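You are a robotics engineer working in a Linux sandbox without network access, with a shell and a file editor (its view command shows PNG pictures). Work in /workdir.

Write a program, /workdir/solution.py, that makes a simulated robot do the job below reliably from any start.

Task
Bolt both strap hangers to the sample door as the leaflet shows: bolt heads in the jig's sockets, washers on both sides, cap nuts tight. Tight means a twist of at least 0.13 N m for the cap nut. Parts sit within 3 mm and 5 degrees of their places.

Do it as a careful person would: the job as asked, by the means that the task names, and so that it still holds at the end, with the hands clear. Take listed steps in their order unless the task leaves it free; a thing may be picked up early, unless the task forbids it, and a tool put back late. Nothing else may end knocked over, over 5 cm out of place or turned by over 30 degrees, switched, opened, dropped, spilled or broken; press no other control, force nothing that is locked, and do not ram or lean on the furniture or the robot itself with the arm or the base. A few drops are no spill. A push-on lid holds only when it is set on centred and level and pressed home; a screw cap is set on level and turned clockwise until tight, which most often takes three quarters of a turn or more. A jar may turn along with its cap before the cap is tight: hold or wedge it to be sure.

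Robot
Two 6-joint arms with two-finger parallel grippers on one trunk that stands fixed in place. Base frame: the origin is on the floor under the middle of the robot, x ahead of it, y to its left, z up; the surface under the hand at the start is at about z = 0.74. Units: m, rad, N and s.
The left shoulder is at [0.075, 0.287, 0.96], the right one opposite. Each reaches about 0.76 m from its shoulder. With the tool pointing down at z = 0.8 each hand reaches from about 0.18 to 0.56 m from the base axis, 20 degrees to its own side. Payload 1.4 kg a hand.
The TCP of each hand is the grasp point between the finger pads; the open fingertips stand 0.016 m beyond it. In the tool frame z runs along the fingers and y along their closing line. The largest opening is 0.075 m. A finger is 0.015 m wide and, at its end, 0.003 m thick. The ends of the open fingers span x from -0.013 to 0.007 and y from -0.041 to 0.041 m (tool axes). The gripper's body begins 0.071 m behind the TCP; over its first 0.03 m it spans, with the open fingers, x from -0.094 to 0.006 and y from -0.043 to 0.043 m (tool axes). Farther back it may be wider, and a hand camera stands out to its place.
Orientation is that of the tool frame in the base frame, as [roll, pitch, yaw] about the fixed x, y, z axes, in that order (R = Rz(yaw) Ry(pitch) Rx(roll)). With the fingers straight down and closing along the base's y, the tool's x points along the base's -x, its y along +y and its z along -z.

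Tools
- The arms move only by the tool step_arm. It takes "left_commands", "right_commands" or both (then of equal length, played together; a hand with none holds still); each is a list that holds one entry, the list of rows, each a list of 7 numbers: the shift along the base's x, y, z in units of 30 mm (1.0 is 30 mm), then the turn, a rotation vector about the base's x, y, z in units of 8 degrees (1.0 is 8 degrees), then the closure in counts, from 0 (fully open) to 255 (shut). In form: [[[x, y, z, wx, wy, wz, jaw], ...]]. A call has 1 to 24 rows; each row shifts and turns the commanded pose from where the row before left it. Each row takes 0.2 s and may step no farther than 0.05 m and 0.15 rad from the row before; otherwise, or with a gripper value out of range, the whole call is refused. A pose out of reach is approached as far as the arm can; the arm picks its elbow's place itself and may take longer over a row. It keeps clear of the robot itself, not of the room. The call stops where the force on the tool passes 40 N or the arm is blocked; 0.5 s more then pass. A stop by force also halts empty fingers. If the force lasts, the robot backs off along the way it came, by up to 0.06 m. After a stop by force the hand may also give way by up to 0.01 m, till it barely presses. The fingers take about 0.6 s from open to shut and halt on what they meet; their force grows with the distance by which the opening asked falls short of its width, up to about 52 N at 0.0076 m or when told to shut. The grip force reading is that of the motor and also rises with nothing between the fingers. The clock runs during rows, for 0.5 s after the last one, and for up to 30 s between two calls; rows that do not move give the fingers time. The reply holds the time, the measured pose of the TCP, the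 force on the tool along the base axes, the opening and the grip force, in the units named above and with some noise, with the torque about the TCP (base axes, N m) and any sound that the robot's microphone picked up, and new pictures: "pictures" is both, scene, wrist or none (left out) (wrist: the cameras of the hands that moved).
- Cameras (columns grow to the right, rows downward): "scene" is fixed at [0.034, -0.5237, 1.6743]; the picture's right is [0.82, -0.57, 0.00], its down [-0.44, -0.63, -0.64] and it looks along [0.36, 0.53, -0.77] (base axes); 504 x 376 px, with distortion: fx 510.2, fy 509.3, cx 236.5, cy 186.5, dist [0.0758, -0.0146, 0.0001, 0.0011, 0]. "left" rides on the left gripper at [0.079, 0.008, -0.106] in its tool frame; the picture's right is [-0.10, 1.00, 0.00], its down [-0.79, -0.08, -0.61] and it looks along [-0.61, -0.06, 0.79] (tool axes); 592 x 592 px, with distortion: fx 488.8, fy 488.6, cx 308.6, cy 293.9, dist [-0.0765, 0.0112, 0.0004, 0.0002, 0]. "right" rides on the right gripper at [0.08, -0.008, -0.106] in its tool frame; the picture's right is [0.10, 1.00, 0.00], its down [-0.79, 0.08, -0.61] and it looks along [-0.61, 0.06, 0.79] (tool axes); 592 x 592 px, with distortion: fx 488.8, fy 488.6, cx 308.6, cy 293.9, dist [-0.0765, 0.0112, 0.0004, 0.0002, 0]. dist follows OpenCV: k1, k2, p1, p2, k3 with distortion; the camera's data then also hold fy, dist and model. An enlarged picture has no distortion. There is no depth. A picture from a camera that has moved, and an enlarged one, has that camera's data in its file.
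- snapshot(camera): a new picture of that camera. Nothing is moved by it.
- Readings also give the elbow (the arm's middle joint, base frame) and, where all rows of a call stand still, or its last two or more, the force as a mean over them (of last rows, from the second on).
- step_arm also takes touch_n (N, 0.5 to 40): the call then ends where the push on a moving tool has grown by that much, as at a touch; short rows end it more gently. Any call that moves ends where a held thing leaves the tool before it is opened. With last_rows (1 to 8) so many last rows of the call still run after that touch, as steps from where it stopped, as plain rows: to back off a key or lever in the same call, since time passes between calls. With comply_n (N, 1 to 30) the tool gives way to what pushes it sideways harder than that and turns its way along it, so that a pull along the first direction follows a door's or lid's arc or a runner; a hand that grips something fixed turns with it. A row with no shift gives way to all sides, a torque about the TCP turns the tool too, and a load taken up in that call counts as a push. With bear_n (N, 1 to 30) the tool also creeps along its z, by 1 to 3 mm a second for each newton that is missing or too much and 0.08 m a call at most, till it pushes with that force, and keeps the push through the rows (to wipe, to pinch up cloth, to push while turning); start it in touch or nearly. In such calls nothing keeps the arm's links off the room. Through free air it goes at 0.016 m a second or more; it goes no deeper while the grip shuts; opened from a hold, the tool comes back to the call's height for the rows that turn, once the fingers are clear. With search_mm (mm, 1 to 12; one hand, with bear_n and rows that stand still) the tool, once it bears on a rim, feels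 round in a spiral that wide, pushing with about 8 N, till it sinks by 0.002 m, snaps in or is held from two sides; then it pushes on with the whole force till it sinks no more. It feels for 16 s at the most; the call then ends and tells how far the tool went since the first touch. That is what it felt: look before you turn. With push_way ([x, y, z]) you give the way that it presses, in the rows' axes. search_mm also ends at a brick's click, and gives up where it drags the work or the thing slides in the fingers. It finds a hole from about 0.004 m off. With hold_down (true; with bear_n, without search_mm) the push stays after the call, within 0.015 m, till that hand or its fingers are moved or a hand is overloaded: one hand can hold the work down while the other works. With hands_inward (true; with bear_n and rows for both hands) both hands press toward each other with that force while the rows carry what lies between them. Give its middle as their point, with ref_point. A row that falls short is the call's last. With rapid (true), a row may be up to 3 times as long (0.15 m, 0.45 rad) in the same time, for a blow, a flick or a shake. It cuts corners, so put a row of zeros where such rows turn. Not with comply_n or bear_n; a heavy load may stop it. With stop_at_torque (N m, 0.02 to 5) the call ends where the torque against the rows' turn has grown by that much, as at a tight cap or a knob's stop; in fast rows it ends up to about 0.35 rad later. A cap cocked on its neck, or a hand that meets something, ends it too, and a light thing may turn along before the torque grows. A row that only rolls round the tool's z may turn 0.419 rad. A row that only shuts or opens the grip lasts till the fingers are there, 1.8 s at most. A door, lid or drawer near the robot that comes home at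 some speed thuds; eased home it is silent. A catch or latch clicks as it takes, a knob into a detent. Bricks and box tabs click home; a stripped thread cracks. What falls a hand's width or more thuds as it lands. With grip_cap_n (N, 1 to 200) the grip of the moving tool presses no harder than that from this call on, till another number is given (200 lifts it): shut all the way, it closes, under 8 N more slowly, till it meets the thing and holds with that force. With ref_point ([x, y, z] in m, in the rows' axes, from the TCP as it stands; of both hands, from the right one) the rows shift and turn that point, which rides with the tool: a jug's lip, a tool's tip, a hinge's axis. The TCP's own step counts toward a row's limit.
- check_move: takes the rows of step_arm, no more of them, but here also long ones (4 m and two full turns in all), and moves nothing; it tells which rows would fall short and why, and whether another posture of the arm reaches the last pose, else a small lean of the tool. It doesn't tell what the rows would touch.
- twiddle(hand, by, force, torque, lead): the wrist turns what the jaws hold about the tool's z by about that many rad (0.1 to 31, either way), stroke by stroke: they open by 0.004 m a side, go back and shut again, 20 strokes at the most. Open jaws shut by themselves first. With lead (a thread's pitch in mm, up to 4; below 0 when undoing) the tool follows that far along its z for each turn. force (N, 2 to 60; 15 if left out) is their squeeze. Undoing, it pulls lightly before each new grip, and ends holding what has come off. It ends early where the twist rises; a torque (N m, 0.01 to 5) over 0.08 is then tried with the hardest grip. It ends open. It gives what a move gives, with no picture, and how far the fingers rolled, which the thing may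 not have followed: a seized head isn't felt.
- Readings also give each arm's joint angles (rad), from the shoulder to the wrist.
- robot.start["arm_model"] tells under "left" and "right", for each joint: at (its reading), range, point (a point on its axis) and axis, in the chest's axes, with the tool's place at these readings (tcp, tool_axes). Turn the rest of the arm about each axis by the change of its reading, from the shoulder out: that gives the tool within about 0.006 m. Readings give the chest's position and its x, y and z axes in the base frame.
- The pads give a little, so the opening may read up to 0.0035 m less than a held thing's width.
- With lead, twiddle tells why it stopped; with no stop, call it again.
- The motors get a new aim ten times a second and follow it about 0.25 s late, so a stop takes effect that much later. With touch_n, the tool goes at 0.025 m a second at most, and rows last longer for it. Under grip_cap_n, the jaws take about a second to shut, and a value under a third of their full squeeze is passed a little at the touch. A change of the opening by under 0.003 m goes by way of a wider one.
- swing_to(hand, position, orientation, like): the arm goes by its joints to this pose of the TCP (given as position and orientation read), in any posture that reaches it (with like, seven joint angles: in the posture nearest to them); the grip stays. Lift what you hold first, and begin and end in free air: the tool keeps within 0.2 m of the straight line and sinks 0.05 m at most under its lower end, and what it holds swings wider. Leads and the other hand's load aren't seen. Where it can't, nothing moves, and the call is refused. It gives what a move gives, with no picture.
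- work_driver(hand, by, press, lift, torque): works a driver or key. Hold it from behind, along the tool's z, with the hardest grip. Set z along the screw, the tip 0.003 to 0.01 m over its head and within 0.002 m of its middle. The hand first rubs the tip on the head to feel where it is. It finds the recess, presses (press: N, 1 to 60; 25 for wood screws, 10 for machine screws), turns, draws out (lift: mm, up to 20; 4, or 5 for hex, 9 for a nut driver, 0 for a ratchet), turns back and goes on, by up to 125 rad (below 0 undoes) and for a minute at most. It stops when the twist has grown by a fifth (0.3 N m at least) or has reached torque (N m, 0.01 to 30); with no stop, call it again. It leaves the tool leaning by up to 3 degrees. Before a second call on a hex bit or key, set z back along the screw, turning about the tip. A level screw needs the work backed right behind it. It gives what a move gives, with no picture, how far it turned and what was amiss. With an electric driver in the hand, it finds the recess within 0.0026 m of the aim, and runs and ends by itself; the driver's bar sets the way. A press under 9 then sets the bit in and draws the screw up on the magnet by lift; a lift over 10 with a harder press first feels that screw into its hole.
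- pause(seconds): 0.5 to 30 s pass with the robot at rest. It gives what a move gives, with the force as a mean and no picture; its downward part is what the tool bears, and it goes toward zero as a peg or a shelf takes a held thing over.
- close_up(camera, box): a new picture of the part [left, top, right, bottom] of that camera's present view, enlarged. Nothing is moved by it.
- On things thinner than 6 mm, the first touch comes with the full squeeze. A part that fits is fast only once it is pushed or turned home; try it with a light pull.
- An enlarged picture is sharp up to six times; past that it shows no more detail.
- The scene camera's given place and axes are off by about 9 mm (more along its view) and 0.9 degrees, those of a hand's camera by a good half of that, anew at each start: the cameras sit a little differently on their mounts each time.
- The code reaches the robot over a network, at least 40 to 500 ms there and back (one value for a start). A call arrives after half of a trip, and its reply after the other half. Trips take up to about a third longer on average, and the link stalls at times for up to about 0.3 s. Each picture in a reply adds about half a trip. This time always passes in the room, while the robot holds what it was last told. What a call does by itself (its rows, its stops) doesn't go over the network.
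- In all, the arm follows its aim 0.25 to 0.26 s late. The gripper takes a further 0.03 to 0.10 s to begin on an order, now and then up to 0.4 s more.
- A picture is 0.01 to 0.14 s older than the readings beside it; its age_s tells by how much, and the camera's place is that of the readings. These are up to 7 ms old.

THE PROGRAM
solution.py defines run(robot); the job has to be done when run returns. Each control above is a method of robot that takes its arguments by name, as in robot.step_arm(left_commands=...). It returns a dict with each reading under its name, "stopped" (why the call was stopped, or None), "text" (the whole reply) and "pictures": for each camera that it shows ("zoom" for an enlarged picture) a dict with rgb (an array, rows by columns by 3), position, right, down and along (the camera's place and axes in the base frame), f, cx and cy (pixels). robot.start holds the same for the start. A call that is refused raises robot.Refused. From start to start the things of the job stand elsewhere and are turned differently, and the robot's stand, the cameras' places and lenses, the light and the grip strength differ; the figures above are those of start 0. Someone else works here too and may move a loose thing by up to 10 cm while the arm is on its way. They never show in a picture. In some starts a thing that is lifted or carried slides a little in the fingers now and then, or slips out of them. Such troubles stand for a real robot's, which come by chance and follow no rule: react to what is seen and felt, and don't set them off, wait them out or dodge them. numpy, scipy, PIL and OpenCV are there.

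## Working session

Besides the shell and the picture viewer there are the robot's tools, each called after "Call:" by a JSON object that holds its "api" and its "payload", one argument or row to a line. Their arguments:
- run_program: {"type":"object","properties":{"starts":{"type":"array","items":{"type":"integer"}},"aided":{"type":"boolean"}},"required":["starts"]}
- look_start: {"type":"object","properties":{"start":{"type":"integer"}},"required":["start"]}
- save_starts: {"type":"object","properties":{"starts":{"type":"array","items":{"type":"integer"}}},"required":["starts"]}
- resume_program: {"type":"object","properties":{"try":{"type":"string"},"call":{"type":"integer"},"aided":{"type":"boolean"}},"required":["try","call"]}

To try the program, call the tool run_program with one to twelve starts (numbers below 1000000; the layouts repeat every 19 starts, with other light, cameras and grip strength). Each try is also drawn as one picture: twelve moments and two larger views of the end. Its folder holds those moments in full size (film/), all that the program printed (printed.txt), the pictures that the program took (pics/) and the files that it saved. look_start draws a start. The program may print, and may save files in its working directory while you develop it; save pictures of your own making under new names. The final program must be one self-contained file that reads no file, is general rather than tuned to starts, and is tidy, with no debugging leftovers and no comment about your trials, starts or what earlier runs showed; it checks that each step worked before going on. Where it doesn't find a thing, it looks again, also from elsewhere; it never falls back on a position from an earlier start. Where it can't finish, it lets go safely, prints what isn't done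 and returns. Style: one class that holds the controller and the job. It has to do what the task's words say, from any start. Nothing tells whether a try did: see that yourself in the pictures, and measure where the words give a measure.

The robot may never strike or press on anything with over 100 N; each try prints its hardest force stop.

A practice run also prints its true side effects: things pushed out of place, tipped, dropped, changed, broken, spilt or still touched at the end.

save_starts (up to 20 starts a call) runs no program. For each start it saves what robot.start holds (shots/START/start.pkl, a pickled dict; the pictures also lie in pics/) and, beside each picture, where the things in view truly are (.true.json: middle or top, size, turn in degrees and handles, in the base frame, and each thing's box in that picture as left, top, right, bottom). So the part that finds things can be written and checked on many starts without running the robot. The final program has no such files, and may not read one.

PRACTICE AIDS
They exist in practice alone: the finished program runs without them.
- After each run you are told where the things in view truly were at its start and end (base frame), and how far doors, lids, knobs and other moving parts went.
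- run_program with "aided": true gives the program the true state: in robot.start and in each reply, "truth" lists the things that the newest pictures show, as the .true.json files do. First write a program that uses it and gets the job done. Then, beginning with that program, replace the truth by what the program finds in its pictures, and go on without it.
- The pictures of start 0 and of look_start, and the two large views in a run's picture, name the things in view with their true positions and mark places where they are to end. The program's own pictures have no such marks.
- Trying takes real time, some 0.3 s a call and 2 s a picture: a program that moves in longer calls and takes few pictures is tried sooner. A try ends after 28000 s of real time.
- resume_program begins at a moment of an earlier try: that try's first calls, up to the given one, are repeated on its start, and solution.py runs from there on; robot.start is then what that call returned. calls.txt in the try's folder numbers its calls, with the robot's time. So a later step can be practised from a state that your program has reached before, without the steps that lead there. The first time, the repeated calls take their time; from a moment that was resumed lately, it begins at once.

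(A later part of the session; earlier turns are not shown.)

```bash
cd /workdir && ls . src dev runs && wc -l src/*.py && cat build.sh && cat src/a_geo.py
```

```text
.:
build.sh
dev
pics
runs
shots
solution.py
src
start0
tmp

dev:
an1.py
an2.py
ba0.py
ba1.py
ba2.py
ba3.py
ba4.py
geo.py
hyst.py
job.py
kin.py
layout.py
load.py
mock.py
ov.py
plot.py
pshapes.py
shapes.py
sheet.py
simple.py
sysid.py
sysid2.py
t1.py
zc.py

runs:
002_start1
003_start7
005_start35
006_start1
006_start2
006_start3
007_start4
007_start5
008_start12
008_start7
009_start0
009_start1
009_start2
009_start3
010_start0
010_start1
010_start2
011_start1
011_start2
011_start3

src:
a_geo.py
b_model.py
c_control.py
d_job.py
dev.py
scenario.py
  387 src/a_geo.py
  161 src/b_model.py
  408 src/c_control.py
  283 src/d_job.py
  136 src/dev.py
   37 src/scenario.py
 1412 total
#!/bin/bash
# build.sh [final]
cd /workdir
python - "$1" <<'P'
import sys,re
parts=[open('src/'+n).read().strip('\n') for n in ('a_geo.py','b_model.py','c_control.py','d_job.py')]
s=parts[0]+'\n\n\n'+parts[1]+'\n\n\n'+parts[2]+'\n\n'+parts[3]+'\n'
if sys.argv[1]=='final':
    s=''.join(l for l in s.splitlines(True) if '# DEV' not in l)
else:
    s+='\n\n'+open('src/dev.py').read()
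    open('dev/job.py','w').write(s)
open('solution.py','w').write(s)
compile(s,'solution.py','exec'); print(len(s.splitlines()),'lines')
P
"""Bolts two strap hangers to the sample door in the order of the leaflet.

The arms are soft and their readings are off, so the program keeps one running estimate of the
arms' errors and of where each thing is, and corrects it by matching the things' edges in every
picture. Parts are lined up by short pulses of the wrist and lowered by the shoulder alone.
"""
from functools import partial
from types import SimpleNamespace as Record

import cv2
import numpy as np
from scipy.spatial import ConvexHull
from scipy.spatial.transform import Rotation

MM = 0.001
MRAD = 0.001
DEG = np.pi / 180
UP = np.array([0.0, 0.0, 1.0])


# ---------------------------------------------------------------- poses

def turn(vector):
    """Rotation matrix of a rotation vector."""
    return cv2.Rodrigues(np.array(vector, float))[0]


def turn_vector(matrix):
    return Rotation.from_matrix(matrix[:3, :3]).as_rotvec()


def pose(place=(0, 0, 0), rotation=(0, 0, 0)):
    """4x4 pose from a place and a rotation vector or matrix."""
    out = np.eye(4)
    out[:3, :3] = rotation if np.ndim(rotation) == 2 else turn(rotation)
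    out[:3, 3] = place
    return out


def flat(x=0.0, y=0.0, z=0.0, yaw=0.0):
    """A level pose."""
    return pose((x, y, z), (0, 0, yaw))


def inverse(T):
    return pose(-T[:3, :3].T @ T[:3, 3], T[:3, :3].T)


def apply(T, points):
    return np.asarray(points, float) @ T[:3, :3].T + T[:3, 3]


def shifted(T, by):
    return pose(T[:3, 3] + by, T[:3, :3])


def raised(T, by):
    return shifted(T, by * UP)


def difference(goal, T):
    """The shift and the turn, in the outer frame's axes, that bring T to the goal."""
    return np.r_[goal[:3, 3] - T[:3, 3], turn_vector(goal[:3, :3] @ T[:3, :3].T)]


def advanced(T, by):
    return pose(T[:3, 3] + by[:3], turn(by[3:]) @ T[:3, :3])


def yaw_of(T):
    return np.arctan2(T[1, 0] - T[0, 1], T[0, 0] + T[1, 1])


def tilt_of(T):
    return np.arccos(np.clip(T[2, 2], -1, 1))


def wrap(angle, period=2 * np.pi):
    return (angle + period / 2) % period - period / 2


def norm(vectors):
    return np.linalg.norm(vectors, axis=-1)


def twist_map(T):
    """Takes a small motion (shift, turn) in the frame T to the frame that T is given in."""
    x, y, z = T[:3, 3]
    out = np.zeros((6, 6))
    out[:3, :3] = out[3:, 3:] = T[:3, :3]
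    out[:3, 3:] = np.array([[0, -z, y], [z, 0, -x], [-y, x, 0]]) @ T[:3, :3]
    return out


def eased(rows):
    """Shares of a way, one for each row, that start and end softly."""
    return (1 - np.cos(np.linspace(0, np.pi, rows + 1)[1:])) / 2


def spread(across, up, tilt, yaw):
    """Six sizes for a pose, from millimetres and degrees."""
    return np.array([across * MM, across * MM, up * MM, tilt * DEG, tilt * DEG, yaw * DEG])


# ---------------------------------------------------------------- shapes

def solid(corners, colour=None, holes=(), outlined=True):
    """A convex piece of a thing, given by its corners in millimetres, less its convex holes."""
    corners = np.asarray(corners, float) * MM
    hull = ConvexHull(corners)
    edges = []
    for i, others in enumerate(hull.neighbors):
        for k, j in enumerate(others):
            first, second = hull.equations[i, :3], hull.equations[j, :3]
            if j > i and first @ second < 0.9999:
                a, b = corners[np.delete(hull.simplices[i], k)]
                cuts = np.linspace(a, b, int(norm(b - a) / (8 * MM)) * outlined + 2)
                edges += [(p, q, first, second) for p, q in zip(cuts, cuts[1:])]
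    edges = np.array(edges)
    middle = (corners.min(0) + corners.max(0)) / 2
    return Record(corners=corners, colour=colour, holes=holes, outlined=outlined, middle=middle,
                  radius=norm(corners - middle).max(), edges=edges,
                  planes=np.unique(hull.equations.round(7), axis=0),
                  sharp=(edges[:, 2] * edges[:, 3]).sum(1) < 0.75)


def box(xs, ys, zs, *args, **options):
    return solid([(x, y, z) for x in xs for y in ys for z in zs], *args, **options)


def lathe(profile, *args, at=(0, 0), sides=28, **options):
    """An upright round piece from (radius, height) pairs."""
    angles = np.arange(sides) * 2 * np.pi / sides
    grow = 1 + (np.pi / sides) ** 2 / 3
    return solid([(at[0] + grow * r * np.cos(a), at[1] + grow * r * np.sin(a), z)
                  for r, z in profile for a in angles], *args, **options)


def hexagon(profile, *args, at=(0, 0), faces=(), **options):
    """An upright six-sided piece from (width across flats, height) pairs; two flats face along y."""
    corners = [(w / 3 ** 0.5, a, z) for w, z in profile for a in range(0, 360, 60)]
    corners += [(r, a, z) for r, z in faces for a in range(0, 360, 15)]
    return solid([(at[0] + r * np.cos(a * DEG), at[1] + r * np.sin(a * DEG), z) for r, a, z in corners],
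                 *args, **options)


def visible_edges(piece, eye):
    """The two ends of each edge that shows from the eye unless something hides it."""
    facing = np.einsum("eij,ej->ei", piece.edges[:, 2:], eye - piece.edges[:, 0]) > 0
    shown = (facing[:, 0] != facing[:, 1]) | (facing[:, 0] & piece.sharp)
    return np.concatenate([piece.edges[shown, :2]] + [h.edges[h.sharp, :2] for h in piece.holes])


def span(piece, eye, rays, grown=0.0):
    """Where each ray enters and leaves a convex piece, and through which planes."""
    slope = rays @ piece.planes[:, :3].T + 1e-12
    reach = (grown - piece.planes[:, :3] @ eye - piece.planes[:, 3]) / slope
    enter, leave = np.where(slope < 0, reach, -np.inf), np.where(slope > 0, reach, np.inf)
    return enter.max(1), leave.min(1), enter.argmax(1), leave.argmin(1)


def hit(piece, eye, rays):
    """Depth and surface normal where each ray meets a piece."""
    depth, leave, plane, _ = span(piece, eye, rays)
    normal = piece.planes[plane, :3]
    for hole in piece.holes:
        begin, end, _, wall = span(hole, eye, rays, 1e-5)
        inside = (begin <= depth) & (depth < end)
        depth = np.where(inside, end, depth)
        normal[inside] = -hole.planes[wall[inside], :3]
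    return np.where((depth < leave) & (depth > 0), depth, np.inf), normal


def cast(scene, rays):
    """Depth, expected colour and body along each ray; a body has solids and a pose in the camera."""
    depth, owner = np.full(len(rays), np.inf), np.full(len(rays), -1)
    colour = np.full((len(rays), 3), 100.0)
    units = rays / norm(rays)[:, None]
    for index, body in enumerate(scene):
        eye = inverse(body.pose)[:3, 3]
        for piece in body.solids:
            middle = apply(body.pose, piece.middle)
            miss = middle @ middle - np.maximum(units @ middle, 0) ** 2
            near = np.flatnonzero(miss < piece.radius ** 2)
            if len(near):
                reach, normal = hit(piece, eye, rays[near] @ body.pose[:3, :3])
                front = reach < depth[near]
                near, light = near[front], 0.42 + 0.58 * np.maximum(normal[front] @ body.up, 0)
                depth[near], owner[near] = reach[front], index
                colour[near] = np.maximum(np.outer(light, piece.colour), 22)
    return depth, colour, owner


# ---------------------------------------------------------------- pictures

def read_picture(data):
    """A picture without distortion, with its pinhole model and the camera's pose as read."""
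    focal = np.array([data["f"], data.get("fy", data["f"])], float)
    centre = np.array([data["cx"], data["cy"]], float) - 0.5
    rgb = np.ascontiguousarray(data["rgb"]).astype(np.float32)
    if data.get("dist") is not None:
        K = np.diag([*focal, 1.0])
        K[:2, 2] = centre
        maps = cv2.initUndistortRectifyMap(K, np.asarray(data["dist"], float), None, K,
                                           rgb.shape[1::-1], cv2.CV_32FC1)
        rgb = np.maximum(cv2.remap(rgb, *maps, cv2.INTER_CUBIC, borderMode=cv2.BORDER_REPLICATE), 0)
    u, _, v = np.linalg.svd(np.array([data["right"], data["down"], data["along"]], float).T)
    return Record(rgb=rgb, focal=focal, centre=centre, size=np.array(rgb.shape[1::-1]),
                  read=pose(data["position"], u @ v))


def project(picture, points):
    points = np.asarray(points, float)
    return points[..., :2] / np.maximum(points[..., 2:], 1e-3) * picture.focal + picture.centre


def rays_through(picture, pixels):
    return np.c_[(pixels - picture.centre) / picture.focal, np.ones(len(pixels))]


def in_frame(picture, pixels, margin=4):
    return ((pixels > margin) & (pixels < picture.size - 1 - margin)).all(-1)


def sample(image, pixels):
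    """The image's values at a 2D array of pixel positions."""
    return cv2.remap(image, np.asarray(pixels, np.float32), None, cv2.INTER_LINEAR,
                     borderMode=cv2.BORDER_REPLICATE)


def contrast(first, second):
    return 2 * (second - first) / (first + second + 12)


def subset(record, chosen):
    return Record(**{name: value[chosen] for name, value in vars(record).items()})


def edge_points(picture, piece, T, spacing=5.0, most=200):
    """Evenly spaced points on a piece's edges, in the camera's frame, and the edges' directions."""
    ends = apply(T, visible_edges(piece, inverse(T)[:3, 3]))
    pixels = project(picture, ends)
    shown = (ends[..., 2] > 0.03).all(1) & in_frame(picture, pixels).any(1)
    ends, run = ends[shown], pixels[shown, 1] - pixels[shown, 0]
    length = norm(run) + 1e-9
    total = np.cumsum(length)
    step = max(spacing, length.sum() / most)
    marks = np.arange(step / 2, length.sum() - 1e-6, step)
    edge = np.searchsorted(total, marks)
    rest = ((total[edge] - marks) / length[edge])[:, None]
    return ends[edge, 0] * rest + ends[edge, 1] * (1 - rest), run[edge] / length[edge, None]


def outline(picture, scene):
    """Points on the edges that a picture should show, with the step in colour across each."""
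    points, along, owner = [np.zeros((0, 3))], [np.zeros((0, 2))], [np.zeros(0, int)]
    for index, body in enumerate(scene):
        for piece in body.solids:
            if body.outlined and piece.outlined:
                found, way = edge_points(picture, piece, body.pose)
                points.append(found)
                along.append(way)
                owner.append(np.full(len(found), index))
    points, along, owner = map(np.concatenate, (points, along, owner))
    pixels, across = project(picture, points), along[:, ::-1] * (-1, 1)
    scale = picture.focal[0] * MM / points[:, 2]
    aside = across * np.maximum(1.8, 0.3 * scale)[:, None]
    depth, colour, met = cast(scene, rays_through(picture, np.r_[pixels, pixels - aside, pixels + aside]))
    depth, colour, met = depth.reshape(3, -1), colour.reshape(3, -1, 3), met.reshape(3, -1)
    step = contrast(colour[1], colour[2])
    by_robot = np.array([body.of_robot for body in scene] + [False])[met[1:]].any(0)
    murky = by_robot & (colour[1:].max((0, 2)) < 65)
    x, y = (points[:, :2] / points[:, 2:]).T
    near, zero = 1 / points[:, 2], np.zeros(len(points))
    motion = np.stack([np.stack([near, zero, -x * near, -x * y, 1 + x * x, -y], 1) * picture.focal[0],
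                       np.stack([zero, near, -y * near, -1 - y * y, x * y, x], 1) * picture.focal[1]], 1)
    marks = Record(points=points, pixels=pixels, along=along, across=across, owner=owner, step=step,
                   scale=scale, motion=motion)
    return subset(marks, (depth[0] > points[:, 2] - 0.4 * MM) & (norm(step) > 0.45) & ~murky
                  & in_frame(picture, pixels))


def edge_candidates(picture, marks, reach, count=4):
    """Offsets and strengths of the best matching edges on each mark's normal."""
    offsets = np.arange(-reach - 3, reach + 4)
    line = marks.pixels[:, None] + marks.across[:, None] * offsets[:, None]
    profile = sum(sample(picture.rgb, line + marks.along[:, None] * k) for k in range(-2, 3)) / 5
    before = (profile[:, :-4] + 2 * profile[:, 1:-3]) / 3
    after = (2 * profile[:, 3:-1] + profile[:, 4:]) / 3
    expected = norm(marks.step)[:, None]
    way = marks.step / expected
    slope = np.einsum("nkc,nc->nk", after - before, way)
    strength = np.einsum("nkc,nc->nk", contrast(before, after), way)[:, 1:-1] / (0.6 * expected)
    left, middle, right = slope[:, :-2], slope[:, 1:-1], slope[:, 2:]
    strength = np.where((middle >= left) & (middle > right) & (strength > 0.2), strength, 0)
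    place = offsets[3:-3] + 0.5 * (right - left) / np.maximum(2 * middle - left - right, 1e-3)
    best = np.argsort(-strength, axis=1)[:, :count]
    return np.take_along_axis(place, best, 1), np.minimum(np.take_along_axis(strength, best, 1), 1)


def rough_match(picture, marks, covariance, slack):
    """The likely motion, of about slack pixels at most, that lays the marks best on edges."""
    random = np.random.default_rng(0)
    marks = subset(marks, random.permutation(len(marks.pixels))[:140])
    effect = np.einsum("nai,naj->ij", marks.motion, marks.motion) / len(marks.pixels)
    covariance = np.linalg.solve(np.eye(6) + covariance @ effect / slack ** 2, covariance)
    modes = np.sqrt(np.abs(np.linalg.eigvals(covariance @ effect)))
    if modes.max() < 2.5:
        return np.zeros(6)
    expected = marks.step / norm(marks.step)[:, None] ** 2
    weights = [(marks.across[:, k, None] * expected).astype(np.float32) for k in (0, 1)]
    levels = [np.log(picture.rgb + 6)]
    while len(levels) < 3 and modes.max() > 2 ** (len(levels) + 1):
        levels.append(cv2.pyrDown(levels[-1]))

    def draw(matrix, count):
        return random.multivariate_normal(np.zeros(6), (matrix + matrix.T) / 2, count,
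                                          method="eigh", check_valid="ignore")

    tries = draw(1.5 * covariance, int(min(4000, 60 * np.prod(1 + modes / 2 ** len(levels)))))
    for level in reversed(range(len(levels))):
        smooth = cv2.GaussianBlur(levels[level], (0, 0), 2)
        slopes = [cv2.Sobel(smooth, -1, 1 - k, k, scale=5 / 8) for k in (0, 1)]
        local = np.linalg.solve(np.eye(6) + covariance @ effect / (1.2 * 2 ** level) ** 2, covariance) / 2
        for _ in range(3):
            moves = (tries @ marks.motion.reshape(-1, 6).T).reshape(len(tries), -1, 2)
            pixels = ((marks.pixels + moves) / 2 ** level).astype(np.float32)
            answer = sum(np.einsum("knc,nc->kn", sample(s, pixels), w) for s, w in zip(slopes, weights))
            best = tries[np.argsort(-np.clip(answer, -0.1, 0.5).mean(1))[:16]]
            tries = np.r_[best, best[random.integers(0, 16, 250)] + draw(local, 250)]
    return best[0]


def fine_match(marks, offsets, strengths, covariance, present, widths):
    """Fits the bodies' motions to the candidate edges, ever less willing to heed distant ones.

    Gives the pull on the motions, the information about them and each mark's weight.
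    """
    rows = np.arange(len(offsets))
    effect = np.zeros((len(rows), len(present) // 6, 6))
    effect[rows, marks.owner] = np.einsum("na,nai->ni", marks.across, marks.motion)
    effect = effect.reshape(len(rows), -1)
    offsets, motion = offsets + (effect @ present)[:, None], present
    for width in widths:
        width = np.hypot(width, 0.08 * marks.scale)
        fits = strengths ** 2 * np.exp(-0.5 * ((offsets - (effect @ motion)[:, None]) / width[:, None]) ** 2)
        weights = fits.max(1) / (fits.max(1) + 0.1)
        weighted = effect.T * weights / width ** 2
        information = weighted @ effect
        pull = np.linalg.solve(np.eye(len(present)) + information @ covariance,
                               weighted @ offsets[rows, fits.argmax(1)])
        motion = covariance @ pull
    return pull, information, weights


def match_limits(picture, points):
    """Covariance of the error that blur, light and an inexact model leave in a body's match."""
    middle = points.mean(0)
    distance, size = norm(middle), np.sqrt(points.var(0).sum()) + MM
    blur = 0.25 * distance / picture.focal[0] + 0.03 * MM
    facing = twist_map(pose(middle, np.cross(UP, middle) / distance))
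    spreads = np.r_[[2 * blur + 0.002 * size] * 2, distance * (0.5 * blur / size + 0.001),
                    [blur / size + 0.001] * 3]
    return facing * spreads ** 2 @ facing.T


def relief(rgb, valid, width):
    """Brightness and warmth of colour, each less its local mean."""
    logs = np.log(rgb + 6)
    mask = valid.astype(np.float32)[..., None]
    features = np.dstack([logs.mean(2), 1.5 * (logs[..., 0] - logs[..., 2])]).astype(np.float32) * mask
    weight = cv2.GaussianBlur(mask, (0, 0), width)[..., None] + 1e-6
    return (features - cv2.GaussianBlur(features, (0, 0), width) / weight) * mask


def likeness(image, valid, pattern):
    """How well the pattern fits when it is centred on each pixel of the image."""
    def slide(values, kernel):
        return cv2.filter2D(values.astype(np.float32), -1, kernel, borderType=cv2.BORDER_CONSTANT)

    energy = (pattern ** 2).sum(2)
    area = cv2.dilate((energy > 0.01).astype(np.float32), np.ones((5, 5)))
    product = sum(slide(image[..., k], pattern[..., k]) for k in (0, 1))
    shown = np.maximum(slide(valid, energy), 0.6 * energy.sum())
    return product / np.sqrt(shown * (np.abs(slide((image ** 2).sum(2), area)) + 0.1 * energy.sum()))
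```

```bash
cd /workdir && cat src/b_model.py
```

```text
# ---------------------------------------------------------------- the things, in millimetres

BLACK, BRASS, GREY = (26, 24, 26), (135, 98, 20), (112, 112, 116)
WOOD, DARK_WOOD, BENCH = (180, 146, 105), (58, 47, 42), (135, 115, 90)
GRIPPER = (45, 40, 36)
TABLE_Z = 0.74
SOCKETS = [(30, -100), (-30, -100), (30, 100), (-30, 100)]
COLUMNS = (72, 24, -24, -72)
PEGS = [(x, y) for x in (25, -30) for y in COLUMNS]
HANDLE_POSTS = [(-68, 0), (68, 0)]
AXLE = (110.3, 0)
DOME = [(8.1, 11.6)] + [(8.1 * np.cos(a), 12.3 + 8.1 * np.sin(a)) for a in np.arange(0, 90, 16) * DEG]

SHAPES = {
    "table": [box((-2000, 2000), (-2000, 2000), (-50, 0), BENCH, outlined=False)],
    "jig": [box((-144.8, 134.8), (-134.8, 134.8), (0, 10.9), GREY),
            box((-134.9, -115.3), (-119.9, 119.9), (12, 16), WOOD),
            *[box((92.5, 127.9), (y - 17.8, y + 17.8), (12, 22), WOOD) for y in (-100, 100)],
            *[lathe([(12.4, 12), (12.4, 22.9)], BRASS, at=at,
                    holes=[hexagon([(15.1, 21.85), (17.2, 22.9)], at=at),
                           hexagon([(15.1, 17.9), (15.1, 21.85)], at=at)]) for at in SOCKETS]],
    "board": [box((-110, 110), (-95, 95), (0, 12), WOOD,
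                  holes=[lathe([(9, 8), (9, 12)], at=(85, y)) for y in COLUMNS]),
              *[lathe([(8, 12), (8, 21)], WOOD, at=at, sides=12, outlined=False) for at in PEGS],
              *[lathe([(3.5, 21), (3.5, 24)], WOOD, at=at, sides=12, outlined=False) for at in PEGS]],
    "bolt": [hexagon([(14.3, 0.7), (14.3, 5)], BLACK, faces=[(6.9, 0), (6.9, 5.7)]),
             lathe([(4.45, 5.7), (4.45, 42.5), (0.3, 43.9)], BLACK)],
    "washer": [lathe([(12.44, 0), (12.44, 2.5)], BLACK, holes=[lathe([(5.26, 0), (5.26, 2.5)])])],
    "nut": [hexagon([(17.3, 0), (17.3, 11.6)], BLACK), lathe(DOME, BLACK, sides=20)],
    "door": [box((-100, 100), (-130, 130), (0, 27.5), DARK_WOOD,
                 holes=[box((-50, 50), (-70, 70), (17.5, 27.5)),
                        *[lathe([(5.66, 0), (5.66, 27.5)], at=(x + 45, y)) for x, y in SOCKETS]]),
             box((-79.5, 79.5), (-6.1, 6.1), (47.8, 59.5), (40, 40, 40)),
             *[lathe([(5.8, 27.5), (5.8, 47.8)], BLACK, at=at) for at in HANDLE_POSTS]],
    "hanger": [box((-50, 126), (-16.1, 16.1), (0, 4.35), BLACK,
                   holes=[lathe([(5.55, 0), (5.55, 4.35)], at=(x, 0)) for x in (-30, 30)]),
               lathe([(27.9, -22), (27.9, -18.5)], BLACK, at=AXLE, sides=40),
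               lathe([(21, -18.5), (21, -8.5)], BLACK, at=AXLE, outlined=False),
               lathe([(27.9, -8.5), (27.9, -5.5)], BLACK, at=AXLE, sides=40),
               hexagon([(13.4, 4.35), (13.4, 10.6)], BLACK, at=AXLE)],
}
FACE_HEIGHTS = {"jig": 12, "board": 20, "door": 27.5, "hanger": 2, "bolt": 4, "washer": 2, "nut": 10}
WEIGHTS = {"door": 7.0, "hanger": 3.0}


# ---------------------------------------------------------------- the arms

def finger(side):
    """A finger in the tool's frame with its pad at y = 0, from (z, farthest x, thickness) cuts."""
    cuts = [(16, -5.5, 2.7), (-12, -26.4, 7.7), (-35, -48, 21), (-58, -94, 32)]
    return [solid([(x, y, z) for z, far, thick in pair for x in (7, far) for y in (0, side * thick)],
                  GRIPPER, outlined=pair[0] == cuts[0]) for pair in zip(cuts, cuts[1:])]


HAND = [box((-94, 9), (-70, 70), (-100, -60), GRIPPER, outlined=False),
        box((-90, -10), (-36, 36), (-200, -100), GRIPPER, outlined=False)]
FINGERTIP = np.array([7, 0, 16]) * MM
TOOL_DOWN = np.diag([-1.0, 1.0, -1.0])

AXES = np.eye(3)[[2, 1, 1, 1, 0, 2]]
LINKS = np.array([(20, 0, 0), (0, 0, 264), (-60, 0, 245), (0, 0, 74), (0, 0, 0), (44, 0, 166.3)]) * MM
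LINK_WEIGHTS = np.array([0, 13.7, 9.8, 4.4, 3.4, 6.4])
LINK_CENTRES = np.array([(0, 0, 0), (0, 0, 130), (-50, 0, 120), (0, 0, 60), (0, 0, 10), (10, 0, 70)]) * MM
LOWEST = np.array([-2.4, -1.45, 0.40, -1.50, -1.50, -2.02])
HIGHEST = np.array([2.4, 2.0, 2.95, 1.50, 1.50, 2.02])
STIFFNESS = np.array([80.0, 80.0, 80.0, 10.0, 10.0, 10.0])

# How far a joint's aim has to lead it before it moves: alone, and for each N m that it carries.
LEAD = np.array([8, 6, 7, 11, 12, 12]) * MRAD
LEAD_PER_LOAD = np.array([0, 1.7, 1.7, 14, 14, 14]) * MRAD
DROOP_PER_LOAD = np.array([0, 0.2, 0.4, 3, 3, 3]) * MRAD
# A pulse of one row moves a joint by PULSE_GAIN times what it has beyond its lead and PULSE_START.
PULSE_START = np.array([7, 15, 8, 2.5, 5.5, 3.5]) * MRAD
PULSE_GAIN = np.array([0.44, 0.7, 0.75, 0.43, 0.42, 0.4])
PULSE_SCATTER = np.array([1.5, 2.2, 3.5, 1.0, 0.8, 1.0]) * MRAD
BACKLASH = np.array([2.3, 0, 0, 0, 1.1, 1.0]) * MRAD

# The errors of an arm's readings that are estimated, with their first values and spreads.
OFFSET, PLAY, SAG, BASE, WRIST, DRIFT = (slice(6 * k, 6 * k + 6) for k in range(6))
USUAL_SAG = np.array([0, 1, 0.5, 9, 12, 0]) * MRAD
ERROR_SPREADS = np.r_[np.array([12, 12, 15, 45, 45, 45]) * MRAD,
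                      np.array([1.6, 0.4, 0.4, 0.7, 1.2, 1.2]) * MRAD,
                      np.array([0.01, 0.6, 1, 4, 8, 3]) * MRAD,
                      spread(5, 4, 0.6, 0.2), spread(1.5, 1.5, 0.2, 0.1), spread(0.3, 0.3, 0.12, 0.12)]


def chain(base, joints):
    """The tool's pose and each joint's frame."""
    frames, T = [], base
    for axis, angle, link in zip(AXES, joints, LINKS):
        T = T @ pose(rotation=axis * angle)
        frames.append(T)
        T = shifted(T, T[:3, :3] @ link)
    return T, np.array(frames)


def jacobian(frames, point):
    """Shift of a point that rides on the tool, and the tool's turn, for a turn of each joint."""
    axes = np.einsum("jab,jb->ja", frames[:, :3, :3], AXES)
    return np.c_[np.cross(axes, point - frames[:, :3, 3]), axes].T


def gravity_torques(base, joints, load):
    """What the arm's own weight and a load in its hand put on each joint."""
    tool, frames = chain(base, joints)
    centres = np.einsum("jab,jb->ja", frames[:, :3, :3], LINK_CENTRES) + frames[:, :3, 3]
    weights = np.cumsum(LINK_WEIGHTS[::-1])[::-1]
    middles = np.cumsum((centres * LINK_WEIGHTS[:, None])[::-1], 0)[::-1] / weights[:, None]
    return -jacobian(frames, middles)[2] * weights - jacobian(frames, tool[:3, 3])[2] * load


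def joint_step(tool, frames, goal):
    """The turn of the joints that brings the tool nearer to a goal."""
    weights = np.array([1, 1, 1, 0.25, 0.25, 0.25])
    effect = jacobian(frames, tool[:3, 3]) * weights[:, None]
    step = np.linalg.solve(effect.T @ effect + 1e-5 * np.eye(6), effect.T @ (weights * difference(goal, tool)))
    return step / max(1, np.abs(step).max() / 0.3)


def refined(base, joints, read, turn_noise):
    """Joint angles, which read coarsely, improved by a reading of the tool's pose."""
    tool, frames = chain(base, joints)
    weights = 0.7 * MRAD / np.repeat([0.25 * MM, turn_noise], 3)
    effect = jacobian(frames, tool[:3, 3]) * weights[:, None]
    return joints + np.linalg.solve(effect.T @ effect + np.eye(6), effect.T @ (weights * difference(read, tool)))


def cheapest_turns(effect, miss):
    """The turns of as few joints as pay, each turn being uncertain, that take out a miss."""
    best, least = np.zeros(6), np.inf
    for choice in range(1, 64):
        used = np.flatnonzero(choice >> np.arange(6) & 1)
        part = effect[:, used]
        power = (part ** 2).sum(0)
        turns = np.linalg.solve(part.T @ part + np.diag(0.02 * power), part.T @ miss)
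        cost = ((miss - part @ turns) ** 2).sum() + power @ (PULSE_SCATTER[used] ** 2 + 0.02 * turns ** 2)
        if cost < least:
            best, least = np.zeros(6), cost
            best[used] = turns
    return best


def grip_pose(point, yaw, lean):
    """The tool, leaning out along yaw, with the lowest corner of its pads just short of a point."""
    rotation = turn((0, 0, yaw)) @ turn((0, -lean, 0)) @ TOOL_DOWN
    corner = np.asarray(point) - 2 * MM * np.array([np.cos(yaw), np.sin(yaw), 0])
    return pose(corner - rotation @ FINGERTIP, rotation)




# ---------------------------------------------------------------- the plan

TRAVEL_Z = 0.87
# For each kind of thing: its width in the jaws, and the height of the pads' lowest corner on it.
GRIP_WIDTHS = {"bolt": 8.9 * MM, "washer": 24.9 * MM, "nut": 17.3 * MM, "door": 12.2 * MM, "hanger": 32.2 * MM}
GRIP_POINTS = {"bolt": (0, 0, 27), "washer": (0, 0, -2.5), "nut": (0, 0, 3), "door": (0, 0, 42), "hanger": (40, 0, -2.5)}
# Heights in the jig.
SOCKET_FLOOR, SOCKET_RIM, HEAD_TOP, BOLT_TIP = 17.9 * MM, 22.9 * MM, 23.6 * MM, 61.9 * MM
DOOR_SEAT, DOOR_TOP, STRAP_TOP, WASHER_TOP = 16 * MM, 43.8 * MM, 48.2 * MM, 50.7 * MM
HANGER_SLOPE = 9.4 * DEG
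```

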